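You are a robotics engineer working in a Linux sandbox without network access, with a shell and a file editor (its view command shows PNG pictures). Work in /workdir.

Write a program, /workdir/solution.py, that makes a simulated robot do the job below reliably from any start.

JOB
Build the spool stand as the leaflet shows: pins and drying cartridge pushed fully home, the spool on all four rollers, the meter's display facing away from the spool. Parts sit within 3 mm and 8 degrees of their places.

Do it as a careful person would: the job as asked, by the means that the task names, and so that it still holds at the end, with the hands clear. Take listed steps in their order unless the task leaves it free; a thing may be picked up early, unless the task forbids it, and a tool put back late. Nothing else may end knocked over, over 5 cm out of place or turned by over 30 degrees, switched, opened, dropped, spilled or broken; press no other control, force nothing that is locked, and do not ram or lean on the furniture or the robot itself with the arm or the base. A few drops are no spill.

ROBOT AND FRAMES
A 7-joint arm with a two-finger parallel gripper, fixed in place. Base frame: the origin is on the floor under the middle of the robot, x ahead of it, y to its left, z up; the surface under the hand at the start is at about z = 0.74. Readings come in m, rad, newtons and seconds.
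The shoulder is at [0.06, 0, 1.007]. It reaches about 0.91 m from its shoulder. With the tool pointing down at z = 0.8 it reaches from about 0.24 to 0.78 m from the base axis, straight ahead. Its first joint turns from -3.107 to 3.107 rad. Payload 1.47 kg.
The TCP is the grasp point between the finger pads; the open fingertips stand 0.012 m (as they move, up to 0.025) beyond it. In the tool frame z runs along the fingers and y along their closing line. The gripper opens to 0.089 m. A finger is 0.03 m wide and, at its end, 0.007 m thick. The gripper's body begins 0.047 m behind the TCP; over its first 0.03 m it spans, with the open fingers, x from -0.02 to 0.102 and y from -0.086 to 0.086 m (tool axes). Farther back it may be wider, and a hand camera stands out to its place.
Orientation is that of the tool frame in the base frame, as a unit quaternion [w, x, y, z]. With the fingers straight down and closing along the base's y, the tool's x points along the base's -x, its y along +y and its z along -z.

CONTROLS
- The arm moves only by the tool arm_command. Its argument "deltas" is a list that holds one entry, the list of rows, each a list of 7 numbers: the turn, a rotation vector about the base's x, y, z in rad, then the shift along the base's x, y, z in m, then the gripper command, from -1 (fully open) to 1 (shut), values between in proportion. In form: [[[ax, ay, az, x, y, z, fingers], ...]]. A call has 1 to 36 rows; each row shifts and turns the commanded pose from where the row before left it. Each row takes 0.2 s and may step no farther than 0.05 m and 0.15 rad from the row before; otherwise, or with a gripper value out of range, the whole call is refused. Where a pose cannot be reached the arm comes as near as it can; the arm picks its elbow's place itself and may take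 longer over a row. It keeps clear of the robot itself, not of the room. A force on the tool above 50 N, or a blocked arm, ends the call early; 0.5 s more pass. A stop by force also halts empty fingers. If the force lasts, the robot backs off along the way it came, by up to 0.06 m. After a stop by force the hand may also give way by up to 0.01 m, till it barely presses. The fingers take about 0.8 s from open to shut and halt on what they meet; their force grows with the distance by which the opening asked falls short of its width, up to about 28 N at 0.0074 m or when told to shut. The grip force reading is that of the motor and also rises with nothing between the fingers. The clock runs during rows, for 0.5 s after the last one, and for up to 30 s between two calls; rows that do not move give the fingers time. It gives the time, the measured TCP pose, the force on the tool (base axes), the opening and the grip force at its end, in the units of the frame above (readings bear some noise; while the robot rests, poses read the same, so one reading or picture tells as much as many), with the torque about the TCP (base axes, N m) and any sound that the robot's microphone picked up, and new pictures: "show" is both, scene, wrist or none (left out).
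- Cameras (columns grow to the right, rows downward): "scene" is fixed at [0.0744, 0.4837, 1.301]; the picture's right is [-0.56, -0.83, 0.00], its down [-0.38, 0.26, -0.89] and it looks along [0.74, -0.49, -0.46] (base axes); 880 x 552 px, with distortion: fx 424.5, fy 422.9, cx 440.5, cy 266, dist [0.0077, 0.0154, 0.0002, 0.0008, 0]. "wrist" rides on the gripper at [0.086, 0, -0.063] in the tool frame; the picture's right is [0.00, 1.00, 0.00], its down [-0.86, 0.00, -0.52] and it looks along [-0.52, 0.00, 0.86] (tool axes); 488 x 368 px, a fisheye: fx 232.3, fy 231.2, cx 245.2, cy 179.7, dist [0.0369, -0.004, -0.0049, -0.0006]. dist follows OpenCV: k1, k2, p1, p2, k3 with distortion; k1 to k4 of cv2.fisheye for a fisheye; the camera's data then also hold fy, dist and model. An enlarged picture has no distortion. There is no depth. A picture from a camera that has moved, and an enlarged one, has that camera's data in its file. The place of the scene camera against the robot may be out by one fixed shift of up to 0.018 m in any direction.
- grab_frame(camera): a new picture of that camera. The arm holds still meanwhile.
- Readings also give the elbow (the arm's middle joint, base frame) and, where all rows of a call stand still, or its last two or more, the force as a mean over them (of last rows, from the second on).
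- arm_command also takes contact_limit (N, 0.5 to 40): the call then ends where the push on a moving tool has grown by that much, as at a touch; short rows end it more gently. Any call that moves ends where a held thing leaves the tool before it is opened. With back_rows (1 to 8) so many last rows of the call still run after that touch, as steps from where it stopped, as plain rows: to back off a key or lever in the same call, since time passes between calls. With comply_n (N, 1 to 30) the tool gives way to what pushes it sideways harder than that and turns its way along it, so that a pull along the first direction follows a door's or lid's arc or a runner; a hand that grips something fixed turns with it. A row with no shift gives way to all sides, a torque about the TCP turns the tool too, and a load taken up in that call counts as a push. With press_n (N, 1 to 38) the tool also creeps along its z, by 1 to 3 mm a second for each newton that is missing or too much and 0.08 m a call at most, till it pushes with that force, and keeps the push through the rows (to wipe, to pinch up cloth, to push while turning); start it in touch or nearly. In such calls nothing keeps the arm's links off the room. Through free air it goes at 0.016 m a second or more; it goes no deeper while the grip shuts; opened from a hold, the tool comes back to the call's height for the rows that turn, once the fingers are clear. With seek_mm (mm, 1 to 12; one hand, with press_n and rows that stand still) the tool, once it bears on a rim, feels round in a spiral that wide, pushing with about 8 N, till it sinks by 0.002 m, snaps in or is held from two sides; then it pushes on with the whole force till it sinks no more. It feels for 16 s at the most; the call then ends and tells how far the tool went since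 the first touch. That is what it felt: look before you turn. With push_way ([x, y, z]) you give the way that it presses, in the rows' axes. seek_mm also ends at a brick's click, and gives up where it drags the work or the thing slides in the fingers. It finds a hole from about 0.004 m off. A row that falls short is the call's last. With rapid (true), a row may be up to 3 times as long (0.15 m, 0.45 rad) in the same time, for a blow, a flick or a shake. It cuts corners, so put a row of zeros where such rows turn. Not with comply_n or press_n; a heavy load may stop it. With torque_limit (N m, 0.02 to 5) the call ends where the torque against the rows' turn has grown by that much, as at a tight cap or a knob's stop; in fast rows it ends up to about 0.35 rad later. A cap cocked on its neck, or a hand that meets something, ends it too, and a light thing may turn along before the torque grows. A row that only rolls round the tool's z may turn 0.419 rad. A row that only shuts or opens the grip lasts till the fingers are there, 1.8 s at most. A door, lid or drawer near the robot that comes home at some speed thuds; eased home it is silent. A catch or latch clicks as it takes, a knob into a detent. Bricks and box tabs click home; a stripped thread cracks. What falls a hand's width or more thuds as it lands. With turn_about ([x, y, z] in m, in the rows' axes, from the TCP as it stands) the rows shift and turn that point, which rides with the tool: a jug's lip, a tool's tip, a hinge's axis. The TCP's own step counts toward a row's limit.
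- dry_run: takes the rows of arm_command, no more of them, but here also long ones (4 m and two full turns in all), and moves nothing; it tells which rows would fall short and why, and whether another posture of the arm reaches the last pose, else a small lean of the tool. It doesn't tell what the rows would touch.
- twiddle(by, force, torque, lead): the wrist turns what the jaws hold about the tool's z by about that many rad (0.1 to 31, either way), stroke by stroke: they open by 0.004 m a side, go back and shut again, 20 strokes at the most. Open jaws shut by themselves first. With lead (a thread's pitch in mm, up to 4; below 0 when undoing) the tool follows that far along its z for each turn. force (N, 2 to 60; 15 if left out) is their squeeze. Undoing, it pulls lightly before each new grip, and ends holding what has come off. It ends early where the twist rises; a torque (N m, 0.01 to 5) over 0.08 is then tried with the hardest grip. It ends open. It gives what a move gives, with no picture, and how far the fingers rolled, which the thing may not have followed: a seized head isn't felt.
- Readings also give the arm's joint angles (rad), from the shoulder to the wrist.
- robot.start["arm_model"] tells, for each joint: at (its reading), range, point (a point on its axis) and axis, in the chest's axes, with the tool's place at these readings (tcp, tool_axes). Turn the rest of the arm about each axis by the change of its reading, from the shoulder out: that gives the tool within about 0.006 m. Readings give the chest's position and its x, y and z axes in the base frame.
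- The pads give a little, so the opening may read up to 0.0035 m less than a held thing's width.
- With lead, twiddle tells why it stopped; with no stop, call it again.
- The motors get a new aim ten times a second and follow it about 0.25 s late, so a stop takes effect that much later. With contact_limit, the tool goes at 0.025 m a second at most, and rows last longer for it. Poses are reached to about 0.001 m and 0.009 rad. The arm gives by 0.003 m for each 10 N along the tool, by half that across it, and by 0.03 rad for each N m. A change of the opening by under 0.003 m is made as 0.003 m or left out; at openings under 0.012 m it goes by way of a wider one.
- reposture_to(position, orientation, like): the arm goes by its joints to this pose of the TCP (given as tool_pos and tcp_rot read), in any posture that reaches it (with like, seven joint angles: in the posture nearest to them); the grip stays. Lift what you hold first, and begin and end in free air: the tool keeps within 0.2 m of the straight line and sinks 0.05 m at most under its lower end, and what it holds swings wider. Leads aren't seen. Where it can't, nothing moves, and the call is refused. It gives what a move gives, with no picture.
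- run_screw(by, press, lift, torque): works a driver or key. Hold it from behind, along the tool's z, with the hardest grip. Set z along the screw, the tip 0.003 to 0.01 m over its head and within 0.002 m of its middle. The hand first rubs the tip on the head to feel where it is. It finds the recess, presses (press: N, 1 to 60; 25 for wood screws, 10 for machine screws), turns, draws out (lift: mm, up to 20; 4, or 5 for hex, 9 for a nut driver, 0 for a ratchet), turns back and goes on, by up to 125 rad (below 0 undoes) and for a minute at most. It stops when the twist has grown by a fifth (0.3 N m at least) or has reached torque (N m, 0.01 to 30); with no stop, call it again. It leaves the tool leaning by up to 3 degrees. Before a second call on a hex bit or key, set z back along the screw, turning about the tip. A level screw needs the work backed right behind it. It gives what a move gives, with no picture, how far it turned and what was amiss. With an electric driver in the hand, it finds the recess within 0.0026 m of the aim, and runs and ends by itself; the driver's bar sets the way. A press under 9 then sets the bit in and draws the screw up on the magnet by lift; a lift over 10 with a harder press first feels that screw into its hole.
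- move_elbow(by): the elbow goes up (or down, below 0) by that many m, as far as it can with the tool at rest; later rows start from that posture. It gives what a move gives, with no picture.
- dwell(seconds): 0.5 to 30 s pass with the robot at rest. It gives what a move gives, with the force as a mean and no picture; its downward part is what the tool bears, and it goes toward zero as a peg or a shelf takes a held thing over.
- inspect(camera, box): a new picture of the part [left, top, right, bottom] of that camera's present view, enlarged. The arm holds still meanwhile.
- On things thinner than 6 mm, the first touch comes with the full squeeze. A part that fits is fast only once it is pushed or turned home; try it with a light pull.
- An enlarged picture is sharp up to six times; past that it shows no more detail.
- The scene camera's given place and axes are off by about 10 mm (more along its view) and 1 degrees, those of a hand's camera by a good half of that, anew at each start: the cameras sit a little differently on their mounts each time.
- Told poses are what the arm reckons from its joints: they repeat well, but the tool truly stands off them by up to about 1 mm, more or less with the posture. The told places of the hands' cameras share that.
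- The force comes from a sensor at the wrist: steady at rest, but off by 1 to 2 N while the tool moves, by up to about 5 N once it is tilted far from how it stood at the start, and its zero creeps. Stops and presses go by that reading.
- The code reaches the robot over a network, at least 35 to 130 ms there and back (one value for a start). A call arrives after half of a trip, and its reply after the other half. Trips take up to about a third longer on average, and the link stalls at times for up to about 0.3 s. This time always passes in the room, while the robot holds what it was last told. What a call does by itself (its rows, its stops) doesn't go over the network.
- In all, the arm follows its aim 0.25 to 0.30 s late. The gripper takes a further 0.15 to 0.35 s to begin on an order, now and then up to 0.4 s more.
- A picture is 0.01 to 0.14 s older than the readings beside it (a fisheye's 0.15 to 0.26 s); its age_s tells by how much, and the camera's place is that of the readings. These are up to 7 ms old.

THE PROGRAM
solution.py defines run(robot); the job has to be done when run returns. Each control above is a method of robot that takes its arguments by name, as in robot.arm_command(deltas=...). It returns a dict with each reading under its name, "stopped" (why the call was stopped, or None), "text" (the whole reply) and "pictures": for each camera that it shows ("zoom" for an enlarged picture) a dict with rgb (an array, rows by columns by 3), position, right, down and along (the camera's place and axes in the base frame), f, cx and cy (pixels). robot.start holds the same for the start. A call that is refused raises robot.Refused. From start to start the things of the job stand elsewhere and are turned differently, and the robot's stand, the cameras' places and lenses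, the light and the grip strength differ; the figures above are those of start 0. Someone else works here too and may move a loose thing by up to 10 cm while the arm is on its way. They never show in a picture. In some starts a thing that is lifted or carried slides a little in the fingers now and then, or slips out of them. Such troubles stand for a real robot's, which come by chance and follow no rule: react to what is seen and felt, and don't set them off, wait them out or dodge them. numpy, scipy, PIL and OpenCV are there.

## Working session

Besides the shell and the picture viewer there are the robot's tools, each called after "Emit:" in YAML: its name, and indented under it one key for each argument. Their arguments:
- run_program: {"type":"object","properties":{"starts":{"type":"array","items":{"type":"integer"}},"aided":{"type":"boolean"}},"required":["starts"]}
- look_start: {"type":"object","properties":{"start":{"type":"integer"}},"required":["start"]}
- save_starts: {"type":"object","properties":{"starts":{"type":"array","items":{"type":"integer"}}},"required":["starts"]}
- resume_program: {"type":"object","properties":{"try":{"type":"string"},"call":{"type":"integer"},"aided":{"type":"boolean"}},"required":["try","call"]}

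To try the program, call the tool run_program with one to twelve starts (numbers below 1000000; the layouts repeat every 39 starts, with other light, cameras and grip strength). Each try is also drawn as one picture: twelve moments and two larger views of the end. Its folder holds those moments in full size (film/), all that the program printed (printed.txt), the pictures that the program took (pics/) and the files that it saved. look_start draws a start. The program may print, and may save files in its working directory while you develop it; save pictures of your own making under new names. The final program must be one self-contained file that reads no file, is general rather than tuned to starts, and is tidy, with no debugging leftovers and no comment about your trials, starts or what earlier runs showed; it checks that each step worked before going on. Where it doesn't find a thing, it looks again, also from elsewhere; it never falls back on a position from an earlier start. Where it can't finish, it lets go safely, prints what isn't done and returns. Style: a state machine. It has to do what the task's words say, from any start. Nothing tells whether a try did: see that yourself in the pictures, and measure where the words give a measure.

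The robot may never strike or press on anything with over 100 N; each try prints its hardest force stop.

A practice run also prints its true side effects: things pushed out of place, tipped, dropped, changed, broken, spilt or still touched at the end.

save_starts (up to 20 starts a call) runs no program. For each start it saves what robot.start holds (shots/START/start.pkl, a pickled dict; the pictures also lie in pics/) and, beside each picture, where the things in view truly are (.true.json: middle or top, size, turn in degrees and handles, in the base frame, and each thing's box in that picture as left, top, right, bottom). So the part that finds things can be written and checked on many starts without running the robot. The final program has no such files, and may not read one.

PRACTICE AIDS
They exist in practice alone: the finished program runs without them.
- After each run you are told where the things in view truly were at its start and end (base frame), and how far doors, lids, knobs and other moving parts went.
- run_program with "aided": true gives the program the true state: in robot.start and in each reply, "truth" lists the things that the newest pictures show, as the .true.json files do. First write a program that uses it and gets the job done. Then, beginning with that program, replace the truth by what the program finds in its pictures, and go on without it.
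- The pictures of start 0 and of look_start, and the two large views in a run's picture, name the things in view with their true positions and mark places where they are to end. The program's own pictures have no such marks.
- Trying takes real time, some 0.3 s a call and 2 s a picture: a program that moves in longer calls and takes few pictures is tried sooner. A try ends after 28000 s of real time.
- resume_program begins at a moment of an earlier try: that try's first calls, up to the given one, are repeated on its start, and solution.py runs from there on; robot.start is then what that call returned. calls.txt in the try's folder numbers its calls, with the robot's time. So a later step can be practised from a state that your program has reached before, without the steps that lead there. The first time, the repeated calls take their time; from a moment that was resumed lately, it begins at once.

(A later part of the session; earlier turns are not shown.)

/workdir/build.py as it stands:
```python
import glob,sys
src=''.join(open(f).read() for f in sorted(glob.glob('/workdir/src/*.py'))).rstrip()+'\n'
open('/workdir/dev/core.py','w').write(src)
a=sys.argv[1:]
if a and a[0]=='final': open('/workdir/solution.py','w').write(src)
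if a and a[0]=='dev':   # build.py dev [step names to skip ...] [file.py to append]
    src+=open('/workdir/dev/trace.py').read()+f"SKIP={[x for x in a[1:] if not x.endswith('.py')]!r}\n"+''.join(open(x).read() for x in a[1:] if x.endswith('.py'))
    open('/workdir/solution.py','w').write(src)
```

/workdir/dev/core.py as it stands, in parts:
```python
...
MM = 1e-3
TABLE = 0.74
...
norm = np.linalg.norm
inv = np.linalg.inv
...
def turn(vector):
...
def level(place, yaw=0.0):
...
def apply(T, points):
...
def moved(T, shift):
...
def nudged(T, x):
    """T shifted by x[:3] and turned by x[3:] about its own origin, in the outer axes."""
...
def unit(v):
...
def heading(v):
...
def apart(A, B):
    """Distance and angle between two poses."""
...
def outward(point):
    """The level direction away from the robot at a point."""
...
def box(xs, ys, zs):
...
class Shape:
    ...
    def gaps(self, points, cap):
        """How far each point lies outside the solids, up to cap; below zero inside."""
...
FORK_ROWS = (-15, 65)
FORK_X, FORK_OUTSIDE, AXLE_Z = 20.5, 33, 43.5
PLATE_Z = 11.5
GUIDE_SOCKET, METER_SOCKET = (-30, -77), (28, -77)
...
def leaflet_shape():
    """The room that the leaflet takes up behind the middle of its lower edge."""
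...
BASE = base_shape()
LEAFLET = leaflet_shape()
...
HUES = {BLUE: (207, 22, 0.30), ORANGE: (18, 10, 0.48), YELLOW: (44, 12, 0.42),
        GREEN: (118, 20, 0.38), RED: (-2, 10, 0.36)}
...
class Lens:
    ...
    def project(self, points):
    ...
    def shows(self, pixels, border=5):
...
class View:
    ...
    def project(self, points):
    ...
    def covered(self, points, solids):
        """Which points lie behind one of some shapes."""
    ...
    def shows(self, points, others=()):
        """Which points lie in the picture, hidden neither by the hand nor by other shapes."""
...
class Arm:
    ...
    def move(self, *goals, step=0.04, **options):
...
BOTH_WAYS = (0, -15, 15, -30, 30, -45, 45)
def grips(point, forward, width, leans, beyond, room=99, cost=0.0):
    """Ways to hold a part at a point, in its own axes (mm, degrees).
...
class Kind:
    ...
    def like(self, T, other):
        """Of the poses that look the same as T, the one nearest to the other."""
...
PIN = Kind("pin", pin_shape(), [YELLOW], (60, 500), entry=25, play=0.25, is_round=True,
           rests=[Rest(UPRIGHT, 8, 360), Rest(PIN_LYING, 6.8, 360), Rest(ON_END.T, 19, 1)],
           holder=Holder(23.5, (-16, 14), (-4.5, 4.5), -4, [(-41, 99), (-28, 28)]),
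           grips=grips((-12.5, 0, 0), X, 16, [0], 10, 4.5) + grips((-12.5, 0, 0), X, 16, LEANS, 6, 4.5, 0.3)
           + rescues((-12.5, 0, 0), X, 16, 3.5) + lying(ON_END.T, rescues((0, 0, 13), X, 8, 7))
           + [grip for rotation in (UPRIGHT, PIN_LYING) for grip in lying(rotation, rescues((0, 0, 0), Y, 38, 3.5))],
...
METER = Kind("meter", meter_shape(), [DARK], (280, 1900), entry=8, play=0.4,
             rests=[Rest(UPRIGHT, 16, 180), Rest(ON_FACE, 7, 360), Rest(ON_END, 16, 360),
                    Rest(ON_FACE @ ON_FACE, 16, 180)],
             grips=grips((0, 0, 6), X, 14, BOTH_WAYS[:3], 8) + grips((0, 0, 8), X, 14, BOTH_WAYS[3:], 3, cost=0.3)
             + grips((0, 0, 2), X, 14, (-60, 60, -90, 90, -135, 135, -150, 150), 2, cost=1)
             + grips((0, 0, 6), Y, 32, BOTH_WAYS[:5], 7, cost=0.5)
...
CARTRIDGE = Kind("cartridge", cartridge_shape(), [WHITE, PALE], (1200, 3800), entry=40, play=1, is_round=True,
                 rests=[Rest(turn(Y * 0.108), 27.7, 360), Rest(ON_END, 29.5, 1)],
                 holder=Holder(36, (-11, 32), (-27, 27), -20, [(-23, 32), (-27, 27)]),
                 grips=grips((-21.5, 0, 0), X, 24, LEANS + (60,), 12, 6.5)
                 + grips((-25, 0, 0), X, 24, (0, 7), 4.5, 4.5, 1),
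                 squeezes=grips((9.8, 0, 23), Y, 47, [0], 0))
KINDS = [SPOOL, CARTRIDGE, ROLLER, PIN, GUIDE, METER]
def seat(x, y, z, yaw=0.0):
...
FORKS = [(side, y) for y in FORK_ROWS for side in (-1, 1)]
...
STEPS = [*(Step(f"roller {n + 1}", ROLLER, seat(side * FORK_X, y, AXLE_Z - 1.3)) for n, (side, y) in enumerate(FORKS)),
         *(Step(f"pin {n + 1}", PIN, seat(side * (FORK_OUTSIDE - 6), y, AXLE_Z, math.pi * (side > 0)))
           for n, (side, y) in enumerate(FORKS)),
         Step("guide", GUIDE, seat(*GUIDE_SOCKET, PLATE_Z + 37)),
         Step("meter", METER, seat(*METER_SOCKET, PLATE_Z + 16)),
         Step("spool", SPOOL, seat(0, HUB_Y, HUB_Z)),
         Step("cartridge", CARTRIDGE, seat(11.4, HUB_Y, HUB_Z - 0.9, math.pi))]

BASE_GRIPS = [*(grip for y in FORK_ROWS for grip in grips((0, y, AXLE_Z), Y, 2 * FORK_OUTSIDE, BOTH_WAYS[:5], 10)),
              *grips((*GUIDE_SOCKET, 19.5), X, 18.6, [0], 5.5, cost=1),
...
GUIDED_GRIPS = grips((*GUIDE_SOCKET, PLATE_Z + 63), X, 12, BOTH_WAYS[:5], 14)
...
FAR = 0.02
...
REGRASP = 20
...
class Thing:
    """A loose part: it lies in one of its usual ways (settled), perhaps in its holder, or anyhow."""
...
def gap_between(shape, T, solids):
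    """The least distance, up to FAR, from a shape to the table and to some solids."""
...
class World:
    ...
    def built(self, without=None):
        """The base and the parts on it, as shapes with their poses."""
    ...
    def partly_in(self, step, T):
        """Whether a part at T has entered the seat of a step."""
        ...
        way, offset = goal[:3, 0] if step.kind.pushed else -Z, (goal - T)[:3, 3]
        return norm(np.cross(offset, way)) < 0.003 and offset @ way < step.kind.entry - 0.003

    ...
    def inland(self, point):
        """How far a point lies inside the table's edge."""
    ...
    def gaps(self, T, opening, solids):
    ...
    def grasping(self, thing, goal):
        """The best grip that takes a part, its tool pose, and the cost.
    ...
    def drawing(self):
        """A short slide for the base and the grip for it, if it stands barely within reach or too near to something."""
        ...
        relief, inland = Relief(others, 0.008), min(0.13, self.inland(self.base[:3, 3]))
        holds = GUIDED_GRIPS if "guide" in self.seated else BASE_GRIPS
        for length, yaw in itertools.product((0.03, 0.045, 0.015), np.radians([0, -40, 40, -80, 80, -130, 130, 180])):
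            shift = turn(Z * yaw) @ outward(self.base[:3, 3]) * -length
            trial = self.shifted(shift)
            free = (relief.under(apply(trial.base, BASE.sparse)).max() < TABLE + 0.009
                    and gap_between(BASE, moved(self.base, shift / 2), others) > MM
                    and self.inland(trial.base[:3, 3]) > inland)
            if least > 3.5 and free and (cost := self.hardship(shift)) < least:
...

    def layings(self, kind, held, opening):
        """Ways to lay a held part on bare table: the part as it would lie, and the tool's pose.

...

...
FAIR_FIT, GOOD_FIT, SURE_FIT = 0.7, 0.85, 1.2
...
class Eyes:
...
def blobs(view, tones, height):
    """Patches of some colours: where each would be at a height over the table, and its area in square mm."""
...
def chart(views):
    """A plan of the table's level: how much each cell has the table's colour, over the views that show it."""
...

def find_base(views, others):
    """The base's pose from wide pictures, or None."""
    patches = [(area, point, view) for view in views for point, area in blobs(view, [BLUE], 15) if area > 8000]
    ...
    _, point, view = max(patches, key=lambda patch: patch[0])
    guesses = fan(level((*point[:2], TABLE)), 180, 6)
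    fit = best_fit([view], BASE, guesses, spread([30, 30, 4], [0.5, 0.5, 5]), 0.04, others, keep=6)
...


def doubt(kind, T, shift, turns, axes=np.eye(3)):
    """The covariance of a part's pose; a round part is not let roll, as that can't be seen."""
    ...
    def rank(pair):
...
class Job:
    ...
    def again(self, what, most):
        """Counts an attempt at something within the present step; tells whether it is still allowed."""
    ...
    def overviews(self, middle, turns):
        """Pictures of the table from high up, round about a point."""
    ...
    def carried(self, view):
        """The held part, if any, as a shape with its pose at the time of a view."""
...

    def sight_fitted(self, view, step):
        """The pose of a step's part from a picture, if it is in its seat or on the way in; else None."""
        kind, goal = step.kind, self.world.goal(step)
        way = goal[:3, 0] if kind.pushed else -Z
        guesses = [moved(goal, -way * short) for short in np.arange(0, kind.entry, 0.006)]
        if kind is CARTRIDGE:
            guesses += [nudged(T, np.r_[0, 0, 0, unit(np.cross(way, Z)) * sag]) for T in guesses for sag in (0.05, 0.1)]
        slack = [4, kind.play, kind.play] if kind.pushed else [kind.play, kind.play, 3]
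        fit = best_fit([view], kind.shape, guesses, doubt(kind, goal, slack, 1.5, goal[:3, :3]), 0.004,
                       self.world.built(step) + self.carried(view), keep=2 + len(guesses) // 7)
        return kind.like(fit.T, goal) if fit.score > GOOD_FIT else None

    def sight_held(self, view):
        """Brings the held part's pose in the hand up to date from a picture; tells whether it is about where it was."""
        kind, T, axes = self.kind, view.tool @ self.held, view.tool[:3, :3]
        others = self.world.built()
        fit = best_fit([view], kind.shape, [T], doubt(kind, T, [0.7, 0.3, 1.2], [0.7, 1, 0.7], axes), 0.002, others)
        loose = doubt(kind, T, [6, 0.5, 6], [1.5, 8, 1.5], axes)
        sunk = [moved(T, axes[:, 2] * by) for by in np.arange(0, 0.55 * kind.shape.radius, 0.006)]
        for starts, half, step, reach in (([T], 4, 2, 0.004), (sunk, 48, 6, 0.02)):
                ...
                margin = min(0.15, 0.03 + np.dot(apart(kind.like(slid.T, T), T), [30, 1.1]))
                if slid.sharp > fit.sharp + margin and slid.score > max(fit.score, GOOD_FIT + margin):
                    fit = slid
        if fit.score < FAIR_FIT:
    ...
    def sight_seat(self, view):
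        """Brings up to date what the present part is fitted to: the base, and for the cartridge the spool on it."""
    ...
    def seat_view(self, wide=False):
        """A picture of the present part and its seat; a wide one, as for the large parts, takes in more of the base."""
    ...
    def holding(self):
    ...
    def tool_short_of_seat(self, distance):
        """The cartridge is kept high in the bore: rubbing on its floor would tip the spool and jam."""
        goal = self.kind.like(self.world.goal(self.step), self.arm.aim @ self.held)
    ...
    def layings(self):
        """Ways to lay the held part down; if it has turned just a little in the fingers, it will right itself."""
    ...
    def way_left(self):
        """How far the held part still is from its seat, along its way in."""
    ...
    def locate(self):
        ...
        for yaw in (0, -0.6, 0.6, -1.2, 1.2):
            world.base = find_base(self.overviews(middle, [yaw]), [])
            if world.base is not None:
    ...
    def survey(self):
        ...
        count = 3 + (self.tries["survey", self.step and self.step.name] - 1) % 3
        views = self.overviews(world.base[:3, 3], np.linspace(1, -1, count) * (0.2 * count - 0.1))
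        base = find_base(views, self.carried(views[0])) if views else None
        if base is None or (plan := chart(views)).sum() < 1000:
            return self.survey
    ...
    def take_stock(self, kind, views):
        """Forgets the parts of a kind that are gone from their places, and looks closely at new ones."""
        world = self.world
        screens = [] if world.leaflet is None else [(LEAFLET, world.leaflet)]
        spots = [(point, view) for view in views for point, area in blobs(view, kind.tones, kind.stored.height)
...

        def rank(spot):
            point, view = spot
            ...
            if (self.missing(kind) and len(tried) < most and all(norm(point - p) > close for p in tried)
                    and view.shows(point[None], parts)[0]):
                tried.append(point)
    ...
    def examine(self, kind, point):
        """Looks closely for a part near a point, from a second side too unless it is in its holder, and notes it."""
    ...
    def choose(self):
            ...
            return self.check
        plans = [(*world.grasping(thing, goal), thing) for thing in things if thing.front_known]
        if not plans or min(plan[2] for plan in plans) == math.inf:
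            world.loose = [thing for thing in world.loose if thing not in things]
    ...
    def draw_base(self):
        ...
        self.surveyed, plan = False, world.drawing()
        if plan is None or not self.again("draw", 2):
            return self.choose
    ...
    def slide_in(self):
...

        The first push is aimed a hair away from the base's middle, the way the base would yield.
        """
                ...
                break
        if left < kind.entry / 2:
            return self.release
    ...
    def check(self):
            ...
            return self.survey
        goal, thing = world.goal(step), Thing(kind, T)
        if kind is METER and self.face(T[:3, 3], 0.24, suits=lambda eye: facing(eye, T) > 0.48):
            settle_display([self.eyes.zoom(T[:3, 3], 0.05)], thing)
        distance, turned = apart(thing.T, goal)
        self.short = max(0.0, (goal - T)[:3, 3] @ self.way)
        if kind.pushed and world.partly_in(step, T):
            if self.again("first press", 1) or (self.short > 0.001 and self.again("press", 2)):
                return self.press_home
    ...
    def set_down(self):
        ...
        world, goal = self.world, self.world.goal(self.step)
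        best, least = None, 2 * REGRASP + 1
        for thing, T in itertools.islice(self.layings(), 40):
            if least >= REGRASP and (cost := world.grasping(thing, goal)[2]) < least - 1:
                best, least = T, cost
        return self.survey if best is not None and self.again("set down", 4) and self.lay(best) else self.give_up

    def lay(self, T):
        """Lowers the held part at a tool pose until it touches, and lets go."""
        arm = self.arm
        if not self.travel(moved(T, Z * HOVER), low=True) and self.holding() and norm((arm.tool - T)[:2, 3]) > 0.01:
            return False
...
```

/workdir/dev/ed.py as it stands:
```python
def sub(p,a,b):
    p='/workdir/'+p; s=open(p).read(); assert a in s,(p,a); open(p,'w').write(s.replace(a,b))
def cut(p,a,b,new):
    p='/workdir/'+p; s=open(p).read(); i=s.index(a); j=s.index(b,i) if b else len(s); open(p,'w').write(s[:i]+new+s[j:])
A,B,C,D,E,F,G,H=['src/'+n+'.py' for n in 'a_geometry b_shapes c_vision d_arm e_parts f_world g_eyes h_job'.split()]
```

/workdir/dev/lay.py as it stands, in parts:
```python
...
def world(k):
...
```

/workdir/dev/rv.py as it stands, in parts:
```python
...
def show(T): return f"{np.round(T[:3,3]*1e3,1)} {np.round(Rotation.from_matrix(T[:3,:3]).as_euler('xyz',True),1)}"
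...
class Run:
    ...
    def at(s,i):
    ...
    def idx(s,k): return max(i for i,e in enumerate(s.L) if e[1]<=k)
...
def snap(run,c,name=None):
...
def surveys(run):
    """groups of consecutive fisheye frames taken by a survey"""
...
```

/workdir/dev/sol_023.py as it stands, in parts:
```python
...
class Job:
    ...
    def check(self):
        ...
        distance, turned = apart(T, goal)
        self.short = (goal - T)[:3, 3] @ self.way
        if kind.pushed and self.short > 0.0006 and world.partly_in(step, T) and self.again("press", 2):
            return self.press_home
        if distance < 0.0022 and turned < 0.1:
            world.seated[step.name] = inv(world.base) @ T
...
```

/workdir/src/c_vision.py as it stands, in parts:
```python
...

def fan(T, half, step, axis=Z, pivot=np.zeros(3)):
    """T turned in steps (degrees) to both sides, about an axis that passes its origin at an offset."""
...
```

```bash
cd /workdir && cat > dev/e1.py <<'EOF'
from ed import *
# 1 sag hypotheses
cut(C,'def fan(T',None,'''def hinged(T, by, pivot):
    """T turned by a rotation vector, about an axis that passes its origin at an offset."""
    return nudged(T, np.r_[pivot - turn(by) @ pivot, by])


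def fan(T, half, step, axis=Z, pivot=np.zeros(3)):
    """T turned in steps (degrees) to both sides."""
    return [hinged(T, by * axis, pivot) for by in np.radians(np.arange(-half, half + 1e-6, step))]


''')
cut(H,'    def sight_fitted(','    def sight_held(','''    def sight_fitted(self, view, step):
        """The pose of a step's part from a picture, if it is in its seat or on the way in; else None.

        A cartridge that is not far in sags over the lip of the bore.
        """
        kind, goal = step.kind, self.world.goal(step)
        way, shorts = goal[:3, 0] if kind.pushed else -Z, np.arange(0, kind.entry, 0.006)
        guesses = [moved(goal, -way * short) for short in shorts]
        if kind is CARTRIDGE:
            guesses += [hinged(T, unit(np.cross(way, Z)) * sag, apply(goal, BORE_LIP) - T[:3, 3])
                        for T, short in zip(guesses, shorts) for sag in np.arange(0.05, 0.06 + 7 * short, 0.05)]
        slack = [4, kind.play, kind.play] if kind.pushed else [kind.play, kind.play, 3]
        fit = best_fit([view], kind.shape, guesses, doubt(kind, goal, slack, 1.5, goal[:3, :3]), 0.004,
                       self.world.built(step) + self.carried(view), keep=2 + len(guesses) // 7)
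        return kind.like(fit.T, goal) if fit.score > (FAIR_FIT if kind is CARTRIDGE else GOOD_FIT) else None

''')
sub(E,'''BASE_GRIPS = [''','''BORE_LIP = (-0.0105, 0, -0.025)

BASE_GRIPS = [''')
sub(E,'''HUB_Z - 0.9, math.pi))]

BORE_LIP''','''HUB_Z - 0.9, math.pi))]
BORE_LIP''')
# 2
sub(F,"return norm(np.cross(offset, way)) < 0.003 and offset @ way < step.kind.entry - 0.003",
 "return norm(np.cross(offset, way)) < 0.002 + 3 * step.kind.play * MM and offset @ way < step.kind.entry - 0.003")
EOF
PYTHONPATH=dev python3 dev/e1.py && sed -n 1,209p src/b_shapes.py | sed -n 100,209p; cat dev/t72.py dev/t73.py dev/rv.py
```

```text
    for y in FORK_ROWS:
        for s in (-1, 1):
            solids.append(box((s * 13.9, s * 27.1), (y - 10.5, y + 10.5), (PLATE_Z, 30.8)))
            for a, b in ((9, 13.9), (27.1, FORK_OUTSIDE)):
                eye = [(s * a, 7.9), (s * (a + 0.6), 8.5), (s * (b - 0.6), 8.5), (s * b, 7.9)]
                solids.append(lathe(eye, 24) + [0, y, AXLE_Z])
                solids.append(np.vstack([box((s * a, s * b), (y - 11, y + 11), (PLATE_Z,)),
                                         box((s * a, s * b), (y - 6.5, y + 6.5), (38,))]))
                lines += [(ring(4.8, s * x, 16) + [0, y, AXLE_Z], X * s * way) for x, way in ((a, -1), (b, 1))]
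    for (x, y), a, b, z in ((METER_SOCKET, 15.3, 8.3, 19.5), (GUIDE_SOCKET, 12.3, 9.3, 23.5)):
        solids.append(box((x - a, x + a), (y - b, y + b), (PLATE_Z, z)))
        lines.append((rectangle(a - 2.05, b - 2.05, z) + [x, y, 0], Z))
    return Shape([(BLUE, s) for s in solids], lines)


def roller_shape():
    solids = [lathe([(s * 6, 15), (s * 4.8, 15), (s * 3, 12.5)]) for s in (-1, 1)]
    solids.append(lathe([(-3.5, 12.5), (3.5, 12.5)]))
    lines = [(ring(radius, s * 6), X * s) for s in (-1, 1) for radius in (11, 6)]
    return Shape([(ORANGE, s) for s in solids], lines, 1)


def pin_shape():
    return Shape([(YELLOW, lathe([(-19, 7), (-18, 8), (-6.5, 8), (-6, 7.5)])),
                  (PLAIN, lathe([(-7, 3.95), (17, 3.95), (19, 1.95)]))], step=1)


def guide_shape():
    eye = lathe([(-5.4, 10.4), (-4.9, 10.9), (4.9, 10.9), (5.4, 10.4)])[:, [1, 0, 2]] + [0, 0, 26]
    lines = [(ring(4, s * 5.4, 16)[:, [1, 0, 2]] + [0, 0, 26], Y * s) for s in (-1, 1)]
    return Shape([(GREEN, box((-8.93, 8.93), (-5.93, 5.93), (-36.93, 20))), (GREEN, eye)], lines)


def meter_shape():
    """Drawn a shade small, as a dark thing looks in a picture."""
    body = np.vstack([box((-16, 16), (-5, 5), (-6, 14)), box((-14, 14), (-7, 7), (-6, 14)),
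                      box((-14, 14), (-5, 5), (-8, 16))])
    tab, display = box((-12, 12), (-5, 5), (-16, -7)), box((-12, 12), (-7.2, -6), (-2, 12))
    return Shape([*((BLACK, solid - 0.13 * np.sign(solid)) for solid in (body, tab)), (PLAIN, display)], step=1)


def spool_shape():
    flanges = [(BLACK, lathe([(s * 21.8, 70), (s * 19.6, 70)], 48)) for s in (-1, 1)]
    lines = [(ring(26.2, s * 21.8), X * s) for s in (-1, 1)]
    return Shape(flanges + [(RED, lathe([(-20.5, 60), (20.5, 60)], 48))], lines, 3)


def cartridge_shape():
    solids = [lathe([(-29.4, 11), (-28.4, 12), (-12.5, 12)]), lathe([(-13.5, 29), (-10.5, 29)]),
              lathe([(-11.5, 25), (26.5, 25), (29.5, 22)])]
    return Shape([(WHITE, s) for s in solids], [(ring(12.2, -13.5), -X)])


def tip_depth(opening):
    """How far the fingertips stand beyond the TCP: they swing on 55 mm links."""
    return math.sqrt(0.055 ** 2 - (opening / 2 - 0.00894) ** 2) - 0.02974


def finger_solids(opening):
    y, z = opening / 2 / MM, tip_depth(opening) / MM
    solids = []
    for s in (-1, 1):
        for half, inner, outer, end in ((15, 0, 2.2, -0.5), (16, 2, 6.5, 0.4)):
            outline = rounded(2 * half, 39, 3, 0, 3)[:, [0, 2, 1]] + [0, 0, z + end - 19.5]
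            solids.append(np.vstack([outline + [0, s * (y + d), 0] for d in (inner, outer)]))
        solids.append(np.vstack([box((-8, 8), (s * (y + 6), s * (y + 12.5)), (z - 39, z - 11)),
                                 box((-4, 4), (s * (y + 6), s * (y + 12.5)), (z - 6,))]))
    return solids


def body_solids(opening):
    y, z = opening / 2 / MM, tip_depth(opening) / MM
    solids = [np.vstack([box((-21, 21), (-46, 46), (-47,)), box((-24, 24), (-52, 52), (-53,)),
                         box((-38, 38), (-52, 52), (-150,))])]
    for s in (-1, 1):
        solids.append(np.vstack([box((-15, 15), (s * (y + 3), s * (y + 18)), (z - 35, z - 48)),
                                 box((-15, 15), (s * (y / 2 + 10), s * (y + 42)), (z - 62,))]))
        solids.append(box((-8, 8), (s * 30, s * (y / 1.6 + 59)), (z - 60, z - 100)))
    return solids


def wrist_solids():
    camera = np.vstack([box((68,), (-22, 22), (-70,)), box((102,), (-22, 22), (-50,)),
                        box((90,), (-22, 22), (-108,)), box((124,), (-22, 22), (-88,))])
    stalk = np.vstack([box((20,), (-12, 12), (-105, -145)), box((95,), (-12, 12), (-75, -110))])
    wrist = lathe([(-150, 52), (-190, 125), (-300, 125)], 12)[:, [1, 2, 0]]
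    return [camera, stalk, box((-58, -20), (-28, 28), (-82, -130)), wrist]


Hand = namedtuple("Hand", "seen fingers bulk")


@functools.lru_cache(None)
def hand_shapes(millimetres):
    """The hand at an opening: what its camera sees of it, its fingers, and all that lies behind them."""
    fingers, body = finger_solids(millimetres * MM), body_solids(millimetres * MM)
    return Hand(*(Shape([(BLACK, solid) for solid in solids], step=step)
                  for solids, step in ((fingers + body, 5), (fingers, 1.2), (body + wrist_solids(), 4))))


def leaflet_shape():
    """The room that the leaflet takes up behind the middle of its lower edge."""
    wedge = np.vstack([box((-235, 235), (-8, 200), (0,)), box((-235, 235), (140, 200), (270,))])
    return Shape([(WHITE, wedge)], step=6)


BASE = base_shape()
LEAFLET = leaflet_shape()


from rv import *
import time
for c in (94,332):
  w,s=snap('047_start404',c,'choose'); others=w.around(); relief=Relief(others,.008); print(c,w.hardship(np.zeros(3)),w.inland(w.base[:3,3]))
  for length,yaw in itertools.product((0.045,0.07,0.1),np.radians([0,-40,40,-80,80])):
    shift = turn(Z * yaw) @ outward(w.base[:3, 3]) * -length; trial=w.shifted(shift)
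    a=relief.under(apply(trial.base, BASE.sparse)).max() < TABLE + 0.009; b=gap_between(BASE, moved(w.base, shift / 2), others) > MM
    print(length,round(np.degrees(yaw)),a,b,round(w.inland(trial.base[:3,3]),2), round(w.hardship(shift),1) if a and b else '', [round(g.cost+max(x.cheapest([x.base@g.T],g.opening)[1] for x in (w,trial)),1) for g in BASE_GRIPS[::3]] if a and b else '')
from rv import *
R,G=surveys('047_start405'); w,s=snap('047_start405',327,'choose')
for g in G[1:4]:
  for i in g:
    v=R.at(i)
    for p,a in blobs(v,GUIDE.tones,GUIDE.stored.height):
        if norm(p[:2]-[.25,.31])<.06: print(i,p*1e3,round(a),round(w.inland(p),3),v.shows(p[None]),v.lens.shows(v.project(p)),v.shows(p[None],w.built()[1:]))
import sys,pickle,glob
sys.path.insert(0,'/workdir/dev')
from core import *
from mont import mont
np.set_printoptions(suppress=True,precision=2,linewidth=170)
def show(T): return f"{np.round(T[:3,3]*1e3,1)} {np.round(Rotation.from_matrix(T[:3,:3]).as_euler('xyz',True),1)}"
def P(x,y,z,rx=0,ry=0,rz=0): return pose(Rotation.from_euler('xyz',[rx,ry,rz],True).as_matrix(),np.array([x,y,z])*MM)
class Run:
    def __init__(s,r):
        s.d=sorted(glob.glob('/workdir/runs/*'))[-1] if r=='-' else sorted(glob.glob('/workdir/runs/%s*'%r))[0]
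        s.L=pickle.load(open(s.d+'/views.pkl','rb'))
    def at(s,i):
        c,n,p,g,m,r=s.L[i]; p=dict(p); p['rgb']=cv2.imdecode(p['rgb'],1); return View(p,g,m,r)
    def idx(s,k): return max(i for i,e in enumerate(s.L) if e[1]<=k)
    def view(s,k): return s.at(s.idx(k))
def draw(v,shape,T,others=(),k=3,crop=True):
    im=cv2.resize(np.clip(v.rgb,0,255).astype(np.uint8),None,fx=k,fy=k,interpolation=cv2.INTER_CUBIC); o=Outline(v,shape,T,others)
    u=(o.pixels+.5)*k-.5
    for p,b in zip(u,o.outer): cv2.circle(im,tuple(np.round(p*16).astype(int).tolist()),16,(255,0,255) if b else (0,255,255),-1,cv2.LINE_AA,4)
    if crop:
        c=(u.min(0)+u.max(0))/2; h=int((u.max(0)-u.min(0)).max()*.6); im=cv2.getRectSubPix(im,(2*h,2*h),tuple(c.tolist()))
    return im
def snap(run,c,name=None):
    S,st=pickle.load(open(Run(run).d+'/snaps.pkl','rb')); s=[v for k,v in S.items() if k[0]==c and name in(None,k[1])][0]
    K={k.name:k for k in KINDS}; w=World(Chain(st))
    for k in('base','leaflet','table','bare_spots','seated'): setattr(w,k,s[k])
    w.loose=[Thing(K[n],*r) for n,*r in s['loose']]; w.empty_holders=[(K[n].holder,T) for n,T in s['empty']]
    return w,s
def surveys(run):
    """groups of consecutive fisheye frames taken by a survey"""
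    R=Run(run); G={}
    for i,e in enumerate(R.L):
        if e[2].get('model')=='fisheye': G.setdefault(e[1],[]).append(i)
    return R,[g for g in G.values() if len(g)>1]
```

```bash
cd /workdir && (cd dev && python3 t73.py; cat t74.py | head -50; python3 t74.py 047 2>&1 | tail -50)
```

```text
101 [248.46 310.81 781.5 ] 705 0.105 [False] True [False]
102 [243.34 308.92 781.5 ] 97 0.1 [False] True [False]
103 [246.87 316.71 781.5 ] 278 0.108 [False] True [False]
104 [248.84 310.2  781.5 ] 731 0.105 [False] True [False]
105 [255.3  305.15 781.5 ] 230 0.105 [False] True [False]
107 [253.33 310.84 781.5 ] 898 0.108 [False] True [False]
108 [248.64 310.4  781.5 ] 725 0.105 [False] True [False]
109 [250.29 309.52 781.5 ] 635 0.105 [False] True [False]
110 [242.99 309.72 781.5 ] 136 0.1 [False] True [False]
from rv import *
import re,os
def pp(l): 
    a,b=[np.array(x.split(),float) for x in re.findall(r'\[([^\]]*)\]',l)[:2]]; return P(*a,*b)
rows=[]
for d in sorted(glob.glob('/workdir/runs/036*')+glob.glob('/workdir/runs/04[27]*')+[g for a in sys.argv[1:] for g in glob.glob('/workdir/runs/%s*'%a)]):
    if sys.argv[1:] and not any(os.path.basename(d).startswith(a) for a in sys.argv[1:]): continue
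    L=open(d+'/trace.txt').read().split('\n== ')
    for i,b in enumerate(L):
        if b.startswith('slide_in pin'):
            n=int(b.split()[2]); step=STEPS[3+n]; ls=b.split('\n'); prev=L[i-1].split('\n')
            B0=pp([l for l in prev if 'sight_base' in l][-1]); held=pp(ls[0])
            mv=[l for l in ls if re.match(r'\s+c\d+',l)]
            E=[np.array(re.findall(r'\[([^\]]*)\]',l)[1].split(),float) for l in mv]; F=[np.array(re.findall(r'\[([^\]]*)\]',l)[2].split(','),float) for l in mv]
            G=B0@step.seat; Bs=[pp(l) for l in ls if 'sight_base' in l]
            if not Bs: continue
            drag=((Bs[-1]@step.seat)-G)[:3,3]@G[:3,0]*1e3
            ok=L[i+1].startswith('release'); R=G[:3,:3].T
            rows.append((os.path.basename(d),n,ok,drag,*(R@E[1])[1:],*(R@E[2])[1:],*(R@(F[1]-F[0])),*(R@(F[2]-F[0]))))
A=np.array([r[1:] for r in rows],float); print(len(A),'fail',(A[:,1]==0).sum(), 'by pin',[( (A[:,0]==n).sum(),((A[:,0]==n)&(A[:,1]==0)).sum()) for n in (1,2,3,4)])
print('e mean',A[:,3:7].mean(0),'sd',A[:,3:7].std(0))
for name,col in (('ez1',4),('ez2',6),('Fz1',9),('Fz2',12),('ey1',3),('ey2',5)):
    o=np.argsort(A[:,col]); print(name,*['%.1f:%.0f%%/%.1f'%(A[c,col].mean(),100*(1-A[c,1].mean()),A[c,2].mean()) for c in np.array_split(o,7)])
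for r in rows:
    if not r[2]: print(r[0],r[1],np.round(r[3:],1))
110 fail 14 by pin [(np.int64(24), np.int64(0)), (np.int64(24), np.int64(0)), (np.int64(30), np.int64(6)), (np.int64(32), np.int64(8))]
e mean [-0.03 -0.06  0.03 -0.1 ] sd [0.35 0.31 0.41 0.3 ]
ez1 -0.5:0%/3.9 -0.3:12%/3.1 -0.2:25%/-0.3 -0.1:0%/0.5 0.1:12%/3.2 0.2:0%/0.9 0.4:40%/2.9
ez2 -0.4:12%/2.8 -0.3:0%/2.8 -0.2:0%/1.4 -0.2:0%/2.1 -0.1:12%/3.0 0.1:27%/1.2 0.5:40%/1.0
Fz1 -1.4:50%/4.9 -0.6:12%/3.1 -0.2:25%/1.6 -0.0:0%/-1.0 0.1:0%/2.1 0.2:0%/2.5 0.7:0%/0.9
Fz2 -1.9:38%/0.9 -0.8:12%/3.2 -0.5:0%/1.9 -0.2:25%/3.4 -0.0:0%/1.5 0.0:13%/1.8 0.3:0%/1.3
ey1 -0.6:12%/1.0 -0.3:12%/1.5 -0.1:12%/2.9 -0.0:0%/2.3 0.1:25%/1.2 0.3:20%/2.2 0.5:7%/3.2
ey2 -0.6:12%/1.4 -0.3:0%/3.9 -0.1:12%/2.2 -0.0:12%/2.4 0.2:0%/0.5 0.4:20%/2.1 0.7:33%/1.8
047_start144 3 [ 0.2  0.1 -0.2  0.8  0.1  0.1 -1.6 -0.4 -0.6  1.6 -1. ]
047_start144 3 [ 0.2  0.1 -0.2  0.8  0.1  0.1 -1.6 -0.4 -0.6  1.6 -1. ]
047_start146 3 [ 2.8 -0.8  0.1 -0.2  0.   0.1 -0.2 -0.1  0.2  0.1 -0.3]
047_start146 3 [ 2.8 -0.8  0.1 -0.2  0.   0.1 -0.2 -0.1  0.2  0.1 -0.3]
047_start401 4 [ 6.3  0.2  0.4  0.5 -0.5 -1.7 -0.7 -1.2 -0.3  0.2 -2.2]
047_start401 4 [ 9.8  0.4 -0.3  0.5  0.7 -0.2 -0.5 -2.1 -0.1 -0.8 -2.2]
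047_start401 4 [ 2.3  0.2  0.7  0.6  1.2 -0.7  0.  -0.5  0.2 -0.   0. ]
047_start401 4 [10.1 -0.1  0.5  0.   0.3 -1.1 -0.2 -1.  -1.4 -0.3 -0.3]
047_start401 4 [ 6.3  0.2  0.4  0.5 -0.5 -1.7 -0.7 -1.2 -0.3  0.2 -2.2]
047_start401 4 [ 9.8  0.4 -0.3  0.5  0.7 -0.2 -0.5 -2.1 -0.1 -0.8 -2.2]
047_start401 4 [ 2.3  0.2  0.7  0.6  1.2 -0.7  0.  -0.5  0.2 -0.   0. ]
047_start401 4 [10.1 -0.1  0.5  0.   0.3 -1.1 -0.2 -1.  -1.4 -0.3 -0.3]
047_start408 3 [ 1.3 -0.3 -0.2 -0.5 -0.1 -0.3  0.1 -2.1 -0.3  0.6 -1.9]
047_start408 3 [ 1.3 -0.3 -0.2 -0.5 -0.1 -0.3  0.1 -2.1 -0.3  0.6 -1.9]
```

```bash
cd /workdir && cat > dev/e1.py <<'EOF'
from ed import *
# 3 check
sub(H,'''        goal, thing = world.goal(step), Thing(kind, T)
        if kind is METER and''','''        goal, top = world.goal(step), Z * kind.shape.hull[:, 2].max()
        thing = Thing(kind, T, settled=not kind.pushed and apart(T, goal)[0] < 0.0025)
        if kind is METER and''')
sub(H,'''        self.short = max(0.0, (goal - T)[:3, 3] @ self.way)
        if kind.pushed and world.partly_in(step, T):
            if self.again("first press", 1) or (self.short > 0.001 and self.again("press", 2)):''',
'''        short = (goal - T)[:3, 3] @ self.way
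        if kind.pushed and world.partly_in(step, T):
            self.short = max(0.0, short, (apply(goal, top) - apply(T, top)) @ self.way)
            if self.again("first press", 1) or (short > 0.001 and self.again("press", 2)):''')
# 4 choose
sub(H,'''        plans = [(*world.grasping(thing, goal), thing) for thing in things if thing.front_known]
''','''        if not things and self.again("seat look", 3):
            return self.check
        plans = [(*world.grasping(thing, goal), thing) for thing in things if thing.front_known]
''')
# 5 sight_held
sub(H,'''        loose = doubt(kind, T, [6, 0.5, 6], [1.5, 8, 1.5], axes)
''','''        if fit.seen < 0.1:
            return True
        loose, pads = doubt(kind, T, [6, 0.5, 6], [1.5, 8, 1.5], axes), apply(view.tool, PADS)
''')
sub(H,'''                if slid.sharp > fit.sharp + margin and slid.score > max(fit.score, GOOD_FIT + margin):
''','''                if (slid.sharp > fit.sharp + margin and slid.score > max(fit.score, GOOD_FIT + margin)
                        and kind.shape.gaps(apply(inv(slid.T), pads), FAR).min() < 0.008):
''')
sub(B,'''LEAFLET = leaflet_shape()
''','''LEAFLET = leaflet_shape()
PADS = box((-15, 0, 15), (0,), (-20, 0, 20)) * MM
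''')
# 6 find_base
sub(G,'''def find_base(views, others):
    """The base's pose from wide pictures, or None."""''','''def find_base(views, others=(), yaw=0.0, half=180):
    """The base's pose from wide pictures, sought within half (degrees) of a yaw; or None."""''')
sub(G,"guesses = fan(level((*point[:2], TABLE)), 180, 6)","guesses = fan(level((*point[:2], TABLE), yaw), half, 6)")
sub(H,"find_base(self.overviews(middle, [yaw]), [])","find_base(self.overviews(middle, [yaw]))")
cut(H,'''        views = self.overviews(world.base[:3, 3], np.linspace''','''        if base is None or (plan''','''        turns = np.linspace(1, -1, count) * (0.2 * count - 0.1)
        views = self.overviews(world.base[:3, 3], turns)
        if count > 3:
            views += self.overviews(0.36 * outward(world.base[:3, 3]), -turns)
        base = views and find_base(views, self.carried(views[0]), heading(world.base[:3, 0]),
                                   36 if world.seated else 180)
''')
sub(H,"        if base is None or (plan := chart(views)).sum() < 1000:","        if not views or base is None or (plan := chart(views)).sum() < 1000:")
# 7 drawing
sub(F,'''        holds = GUIDED_GRIPS if "guide" in self.seated else BASE_GRIPS
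        for length, yaw in itertools.product((0.03, 0.045, 0.015), np.radians([0, -40, 40, -80, 80, -130, 130, 180])):
''','''        holds = [grip for name, found in BASE_GRIPS.items() if name is None or name in self.seated for grip in found]
        yaws = np.radians([0, -40, 40, -80, 80, -130, 130, 180])
        for length, yaw in itertools.product((0.03, 0.045, 0.015, 0.07), yaws):
''')
sub(F,'''                    and gap_between(BASE, moved(self.base, shift / 2), others) > MM
''','''                    and all(gap_between(BASE, moved(self.base, shift * t), others) > MM for t in (0.33, 0.67))
''')
cut(E,'BASE_GRIPS = [',None,'''# Ways to take hold of the base, listed by the step after which they can be used.
BASE_GRIPS = {
    None: [*(grip for y in FORK_ROWS for grip in grips((0, y, AXLE_Z), Y, 2 * FORK_OUTSIDE, BOTH_WAYS[:5], 10)),
           *grips((*GUIDE_SOCKET, 19.5), X, 18.6, [0], 5.5, cost=1),
           *grips((*GUIDE_SOCKET, 19.5), Y, 24.6, [0], 5.5, cost=1)],
    **{f"pin {n + 1}": grips((side * FORK_X, y, AXLE_Z), X, 30, BOTH_WAYS[:3], 4, cost=1)
       for n, (side, y) in enumerate(FORKS)},
    "guide": grips((*GUIDE_SOCKET, PLATE_Z + 63), X, 12, BOTH_WAYS[:5], 14)}


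''')
sub(H,'self.again("draw", 2)','self.again("draw", 4)')
# 8 take_stock
cut(H,'''        screens = [] if world.leaflet is None''','''        def rank(spot):''','''
        def screens(view):
            """What may pass for a part of this kind in a view."""
            leaflet = [] if world.leaflet is None else [(LEAFLET, world.leaflet)]
            return leaflet + self.carried(view) + ([] if set(kind.tones) <= set(HUES) else view.hand)

        def gone(place):
            return (all(norm((point - place)[:2]) > close for point, _ in spots)
                    and any(view.shows(place[None], world.built() + screens(view))[0] for view in views))

        spots = [(point, view) for view in views for point, area in blobs(view, kind.tones, kind.stored.height)
                 if kind.areas[0] < area < kind.areas[1] and world.inland(point) > -0.02
                 and view.lens.shows(view.project(point)) and not view.covered(point[None], screens(view))[0]]
        close = 0.01 + 0.6 * kind.shape.radius
        world.loose = [thing for thing in world.loose if thing.kind is not kind or not gone(thing.T[:3, 3])]

''')
sub(H,"and view.shows(point[None], parts)[0]):","and not view.covered(point[None], parts)[0]):")
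cut(H,'''        best, least = None, 2 * REGRASP + 1''','''    def lay(self''','''        best, least = None, 2 * REGRASP + 1
        for thing, T in itertools.islice(self.layings(), 40):
            if least >= REGRASP and (cost := world.grasping(thing, goal)[2]) < least - 1:
                best, place, least = T, thing.T[:3, 3], cost
        if best is None or not self.again("set down", 4) or not self.lay(best):
            return self.give_up
        self.examine(self.kind, place)
        return self.survey

''')
# 9 slide_in
cut(H,'''        The first push is aimed a hair''','''        if left < kind.entry / 2:''','''        The first push is aimed a hair away from the base's middle, the way the base would yield. After that a pin
        gives way to what pushes it sideways.
        """
        arm, kind = self.arm, self.kind
        aside = self.world.base[:3, 1] * 0.008 * self.step.seat[1, 3]
        arm.move(moved(self.tool_short_of_seat(kind.entry + 0.002), aside))
        left, give, unloaded = kind.entry, np.zeros(3), np.array(arm.reading["force"])
        for share in (0.22, 0.38, 0.3, 0.3):
            stage = max(left - share * kind.entry, -0.0005)
            arm.move(moved(self.tool_short_of_seat(stage), aside + give), step=0.004, contact_limit=6)
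            if not self.holding():
                return self.lost
            if kind is PIN:
                push = arm.reading["force"] - unloaded
                give = np.clip(give + 0.00025 * (push - self.way * (push @ self.way)), -0.0008, 0.0008)
            view = self.seat_view()
            self.sight_seat(view)
            self.sight_held(view)
            left, aside = self.way_left(), 0
            if left < 0.001 or left > stage + 0.12 * kind.entry:
                break
''')
cut(H,'''        """The cartridge is kept high in the bore''','''    def layings(''','''        """The cartridge is kept high, or it would tip the spool and jam; a pin low, as its roller hangs low."""
        goal = self.kind.like(self.world.goal(self.step), self.arm.aim @ self.held)
        raised = {CARTRIDGE: 0.0012, PIN: -0.00025}.get(self.kind, 0)
        return moved(goal @ inv(self.held), Z * raised - self.way * distance)

''')
EOF
PYTHONPATH=dev python3 dev/e1.py && grep -n "def box" -A6 src/b_shapes.py && grep -n "def gaps" -A12 src/b_shapes.py && python3 build.py && awk 'length>120' src/*.py; cat dev/trace.py; grep -n GUIDED_GRIPS -r src dev/*.py | grep -v core.py
```

```text
6:def box(xs, ys, zs):
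7-    return np.array([[x, y, z] for x in xs for y in ys for z in zs], float)
8-
9-
10-def ring(radius, x, n=32):
11-    a = (np.arange(n) + 0.5) * 2 * math.pi / n
12-    return np.c_[np.full(n, x), radius * np.cos(a), radius * np.sin(a)]
81:    def gaps(self, points, cap):
82-        """How far each point lies outside the solids, up to cap; below zero inside."""
83-        gap = np.full(len(points), cap)
84-        for planes, (centre, radius) in zip(self.planes, self.balls):
85-            i = np.flatnonzero(norm(points - centre, axis=1) < radius + cap)
86-            if len(i):
87-                gap[i] = np.minimum(gap[i], (points[i] @ planes[:, :3].T + planes[:, 3]).max(1))
88-        return gap
89-
90-
91-FORK_ROWS = (-15, 65)
92-FORK_X, FORK_OUTSIDE, AXLE_Z = 20.5, 33, 43.5
93-PLATE_Z = 11.5


# ================= development trace =================
import pickle as _pk, time as _tm, sys as _sys, traceback as _tb
np.set_printoptions(suppress=True,precision=3,linewidth=170)
_F=[None]; _IMS=[]
def _log(*a):
    if _F[0] is None: _F[0]=open('trace.txt','w')
    print(*a,file=_F[0],flush=True)
def _show(T): return f"{np.round(T[:3,3]*1e3,1)} {np.round(Rotation.from_matrix(T[:3,:3]).as_euler('xyz',True),1)}"
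_NAMES={id(BASE):'base',**{id(k.shape):k.name for k in KINDS}}
def _note(f,tag):
    v=f.views[0]; im=np.clip(v.rgb,0,255).astype(np.uint8); o=Outline(v,f.shape,f.T,f.others)
    for u,a,b in zip(o.pixels,o.rim,o.outer):
        cv2.circle(im,tuple(np.round(u*16).astype(int).tolist()),12,(255,0,255) if b else (255,255,0) if a else (0,255,255),-1,cv2.LINE_AA,4)
    n=_NAMES[id(f.shape)]; _IMS.append((f"{n} {f.score:.2f}",cv2.imencode('.jpg',im)[1]))
    _log(f"   #{len(_IMS)-1} {tag} {n}",_show(f.T),'d',np.round(change(f.guess,f.T)*1e3,1),'m%.2f s%.2f c%.2f seen%.2f = %.2f'%(f.match,f.sharp,f.colour,f.seen,f.score))
    return f
_bf,_id,_send,_dl,_mt,_rf=best_fit,identify,Arm.send,settle_display,chart,refit
_Q=[0]
def best_fit(*a,**k):
    f=_bf(*a,**k); return f if _Q[0] else _note(f,_sys._getframe(1).f_code.co_name)
def refit(v,thing,*a):
    f=_rf(v,thing,*a)
    if _Q[0]: _Q.append((f,thing))
    return f
def identify(*a,**k):
    _Q[:]=[1]; r=_id(*a,**k); L=sorted(_Q[1:],key=lambda p:-p[0].score-.1*p[1].settled); _Q[:]=[0]
    _note(L[0][0],'identify'); _log('     settled',L[0][1].settled,'stored',L[0][1].stored,'others',[(round(float(f.score),2),round(f.T[2,3]*1e3-740)) for f,t in L[1:5]]); return r
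def settle_display(views,m):
    r=_dl(views,m); view=max(views,key=lambda v:facing(v.eye,m.T)); T=m.T
    side=np.sign(apply(inv(T),view.eye)[1]); face=np.array([(x,7*side,z) for x in np.linspace(-10,10,15) for z in np.linspace(0,10,8)])*MM
    _log('   display',r,side,facing(view.eye,T),sample(view.tone(BLACK),view.project(apply(T,face))[None]).mean(),_show(T)); _IMS.append(('disp',cv2.imencode('.jpg',np.clip(view.rgb,0,255).astype(np.uint8))[1])); return r
_dt=World.detour
def _detour(self,*a):
    r=_dt(self,*a); _log('   detour',r and len(r)); return r
World.detour=_detour
def chart(views):
    r=_mt(views); l=find_leaflet(r,lambda p,h=map_table(r)[0]:cv2.pointPolygonTest(h,(float(p[0]),float(p[1])),True)); _log('   leaflet',None if l is None else _show(l))
    for v in views: _IMS.append(('frame',cv2.imencode('.jpg',np.clip(v.rgb,0,255).astype(np.uint8))[1]))
    return r
_vw=Eyes.view; _PICS=[]
def _v(self,picture):
    v=_vw(self,picture); _PICS.append((_N[0],len(_IMS),{k:(cv2.imencode('.png',x)[1] if k=='rgb' else x) for k,x in picture.items()},v.rgb.sum((0,1))/np.maximum(picture['rgb'].sum((0,1)),1).astype(np.float32),self.mount_error,{k:self.arm.reading[k] for k in('tool_pos','opening')})); return v
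Eyes.view=_v
def _s(self,steps,**k):
    ok=_send(self,steps,**k); R=self.reading; e=change(self.aim,self.tool)*1e3; gf=R['grip_force']
    extra=[l for l in R['text'].split('\n') if l.split(':')[0] not in('time','tool_pos','tcp_rot','force','mean force','moment','opening','grip_force','joint angles','elbow','chest position','chest axes',"joints allow a turn about the tool's z of",'truth') and 'as much as was asked' not in l]
    _log('  c%d t%.0f'%(_N[0],R['time']),len(steps),np.round(self.tool[:3,3]*1e3,1),'e',np.round(e[:3],1),'%.0f'%norm(e[3:]),'F',R['force'],'w%.1f/%.0f'%(R['opening']*1e3,gf),'q3 %.1f q7 %.1f'%(self.joints[2],self.joints[6]),'' if ok else 'STOP',*extra)
    if 'left the tool' in R['text']:
        for _ in range(4):
            g=self.robot.grab_frame(camera='scene'); _IMS.append(('slip',cv2.imencode('.jpg',g['pictures']['scene']['rgb'])[1])); _log('   slip pic',len(_IMS)-1,g.get('time'))
    return ok
Arm.send=_s
_N=[0]
class _Count:
    def __init__(s,r): s._r=r
    def __getattr__(s,n):
        f=getattr(s._r,n)
        if n in('start','Refused'): return f
        def g(**k):
            _N[0]+=1; return f(**k)
        return g
_print=print
def print(*a,**k):
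    if 'file' in k or not str(a[0]).startswith(('Fitted','The roller sl','The pin sl')): _print(*a,**k)
    else: _log(*a)
def run(robot):
    job=Job(_Count(robot)); state=job.locate; snaps={}; t0=_tm.time()
    try:
        while state:
            _log(f"== {state.__name__} {job.step and job.step.name} c{_N[0]} cpu{_tm.process_time():.0f} real{_tm.time()-t0:.0f}"+(f" held {_show(job.held)}" if job.held is not None else ''))
            if state.__name__=='choose':
                for s in STEPS:
                    if any(s.name.startswith(x) for x in SKIP): job.world.seated.setdefault(s.name,s.seat)
            w=job.world; snaps[_N[0],state.__name__]=dict(base=w.base,leaflet=w.leaflet,table=w.table,bare_spots=w.bare_spots,seated=dict(w.seated),loose=[(t.kind.name,t.T,t.settled,t.stored) for t in w.loose],empty=[(next(k.name for k in KINDS if k.holder is s),T) for s,T in w.empty_holders],aim=job.arm.aim,joints=job.arm.joints,held=job.held,step=job.step and job.step.name)
            if state.__name__=='report' and job.world.base is not None: print('base yaw %.0f'%math.degrees(heading(job.world.base[:3,0])))
            state=job.perform(state)
    finally:
        _pk.dump(_IMS,open('ims.pkl','wb')); _pk.dump((snaps,{k:v for k,v in robot.start.items() if k!='pictures'}),open('snaps.pkl','wb')); _pk.dump(_PICS,open('views.pkl','wb'))
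dev/e1.py:49:sub(F,'''        holds = GUIDED_GRIPS if "guide" in self.seated else BASE_GRIPS
dev/sol_042.py:911:GUIDED_GRIPS = grips((*GUIDE_SOCKET, PLATE_Z + 63), X, 12, BOTH_WAYS[:5], 14)
dev/sol_042.py:1138:        holds = GUIDED_GRIPS if "guide" in self.seated else BASE_GRIPS
```

```bash
cd /workdir && cat > dev/e1.py <<'EOF'
from ed import *
cut(H,"        base = views and find_base(","            return self.survey",'''        yaws = heading(world.base[:3, 0]), 36 if world.seated else 180
        base = find_base(views, self.carried(views[0]), *yaws) if views else None
        if base is None or (plan := chart(views)).sum() < 1000:
''')
EOF
PYTHONPATH=dev python3 dev/e1.py && python3 build.py && grep -h "sight_held" runs/047*/trace.txt | sed -E 's/.*sight_held ([a-z]+).*seen([0-9.]+) = ([0-9.]+)/\1 \2 \3/' | sort -k2 -n | head -30 | tr '\n' ';'
cat > dev/t78.py <<'EOF'
from t75 import *
import time
for run,ks in (('047_start401',(262,266)),('047_start408',(228,231,234,248,254))):
    R=Run(run); w,s=snap(run,422 if '401' in run else 382,'check')
    for k in ks:
        v,_=regain(R,R.idx(k)); j=J(w,STEPS[-1],None); j.sight_seat(v); t=time.time(); T=j.sight_fitted(v,STEPS[-1]); g=w.goal(STEPS[-1]); top=Z*.029
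        print(run,k,None if T is None else (show(T),w.partly_in(STEPS[-1],T),round((g-T)[:3,3]@j.way*1e3,1),round((apply(g,top)-apply(T,top))@j.way*1e3,1)),'%.1fs'%(time.time()-t))
for c in (94,332):
    w,s=snap('047_start404',c,'choose'); t=time.time(); p=w.drawing(); print(c,p and (p[0]*1e3,show(p[1].T),p[1].width),time.time()-t)
EOF
cd dev && python3 t78.py
```

```text
meter 0.00 0.00;meter 0.00 0.00;pin 0.18 1.41;meter 0.19 1.39;pin 0.19 1.49;pin 0.20 1.42;pin 0.20 1.45;pin 0.20 1.46;pin 0.21 1.43;pin 0.22 1.32;pin 0.22 1.43;pin 0.22 1.45;pin 0.22 1.47;pin 0.23 1.35;pin 0.24 1.48;meter 0.25 1.36;meter 0.25 1.39;pin 0.25 1.34;pin 0.27 1.50;pin 0.28 0.98;pin 0.28 1.43;pin 0.29 1.44;meter 0.30 1.42;meter 0.32 0.75;pin 0.32 1.37;pin 0.34 1.44;pin 0.35 1.41;pin 0.35 1.41;pin 0.35 1.42;pin 0.35 1.47;047_start401 262 ('[369.2 388.  851. ] [   0.   -11.5 -175.1]', np.True_, np.float64(24.0), np.float64(29.9)) 0.7s
047_start401 266 ('[368.8 387.9 851.4] [  -0.   -11.2 -175.1]', np.True_, np.float64(23.1), np.float64(28.8)) 0.7s
047_start408 228 ('[266.  486.4 853.9] [  0.   -3.7 -45.4]', np.True_, np.float64(19.1), np.float64(21.0)) 0.8s
047_start408 231 None 0.8s
047_start408 234 ('[278.2 472.3 853.6] [ -0.    0.7 -45. ]', np.True_, np.float64(-0.2), np.float64(-0.6)) 0.7s
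047_start408 248 ('[277.5 472.7 853.5] [ -0.   -2.6 -44.5]', np.True_, np.float64(0.6), np.float64(1.8)) 0.8s
047_start408 254 ('[278.8 473.3 852.9] [  0.    0.9 -44.5]', np.True_, np.float64(-0.1), np.float64(-0.5)) 0.8s
94 (array([-22.25, -39.12,  -0.  ]), '[  0.  -15.   53.2] [180.   0. -90.]', 0.066) 38.5189311504364
332 (array([-22.36, -39.05,  -0.  ]), '[20.5 65.  64.4] [180.   0.   0.]', 0.03) 14.293635845184326
```

```bash
cd /workdir && cat > dev/t79.py <<'EOF'
from rv import *
class J(Job):
    def __init__(s,w,step,held): s.world,s.step,s.held=w,step,held
    def examine(s,kind,point): print('  examine',kind.name,np.round(point*1e3))
for run,c in (('047_start405',327),):
  R,G=surveys(run)
  for g in G[1:4]:
    w,s=snap(run,c,'choose'); j=J(w,STEPS[8],None); V=[R.at(i) for i in g]; print(g,[(t.kind.name) for t in w.loose])
    for k in KINDS: j.take_stock(k,V)
    print([(t.kind.name) for t in w.loose])
import os
for d in sorted(glob.glob('/workdir/runs/047*')):
    run=os.path.basename(d); R,G=surveys(run); S,st=pickle.load(open(d+'/snaps.pkl','rb')); c=[k for k in S if k[1]=='choose'][0][0]
    w,s=snap(run,c,'choose'); L=w.loose; w.loose=[]; j=J(w,None,None); V=[R.at(i) for i in G[0]]; log=[]
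    def ex(kind,point):
        t=[t for t in L if t.kind is kind and norm((t.T[:3,3]-point)[:2])<.012+.6*kind.shape.radius and t not in w.loose]
        if t: w.loose.append(t[0])
        else: log.append((kind.name,np.round(point[:2]*1e3)))
    j.examine=ex
    for k in KINDS: j.take_stock(k,V)
    print(run,len(w.loose),log)
EOF
cd dev && python3 t79.py
```

```text
[101, 102, 103] ['spool', 'cartridge', 'meter']
  examine guide [247. 317. 782.]
['spool', 'cartridge', 'meter']
[104, 105, 106, 107] ['spool', 'cartridge', 'meter']
  examine guide [255. 305. 782.]
['spool', 'cartridge', 'meter']
[108, 109, 110, 111, 112] ['spool', 'cartridge', 'meter']
  examine guide [243. 310. 782.]
['spool', 'cartridge', 'meter']
047_start144 12 []
047_start146 12 []
047_start400 12 []
047_start401 12 []
047_start402 12 []
047_start403 12 []
047_start404 12 []
047_start405 12 []
047_start406 12 []
047_start407 12 []
047_start408 12 []
047_start409 12 []
```

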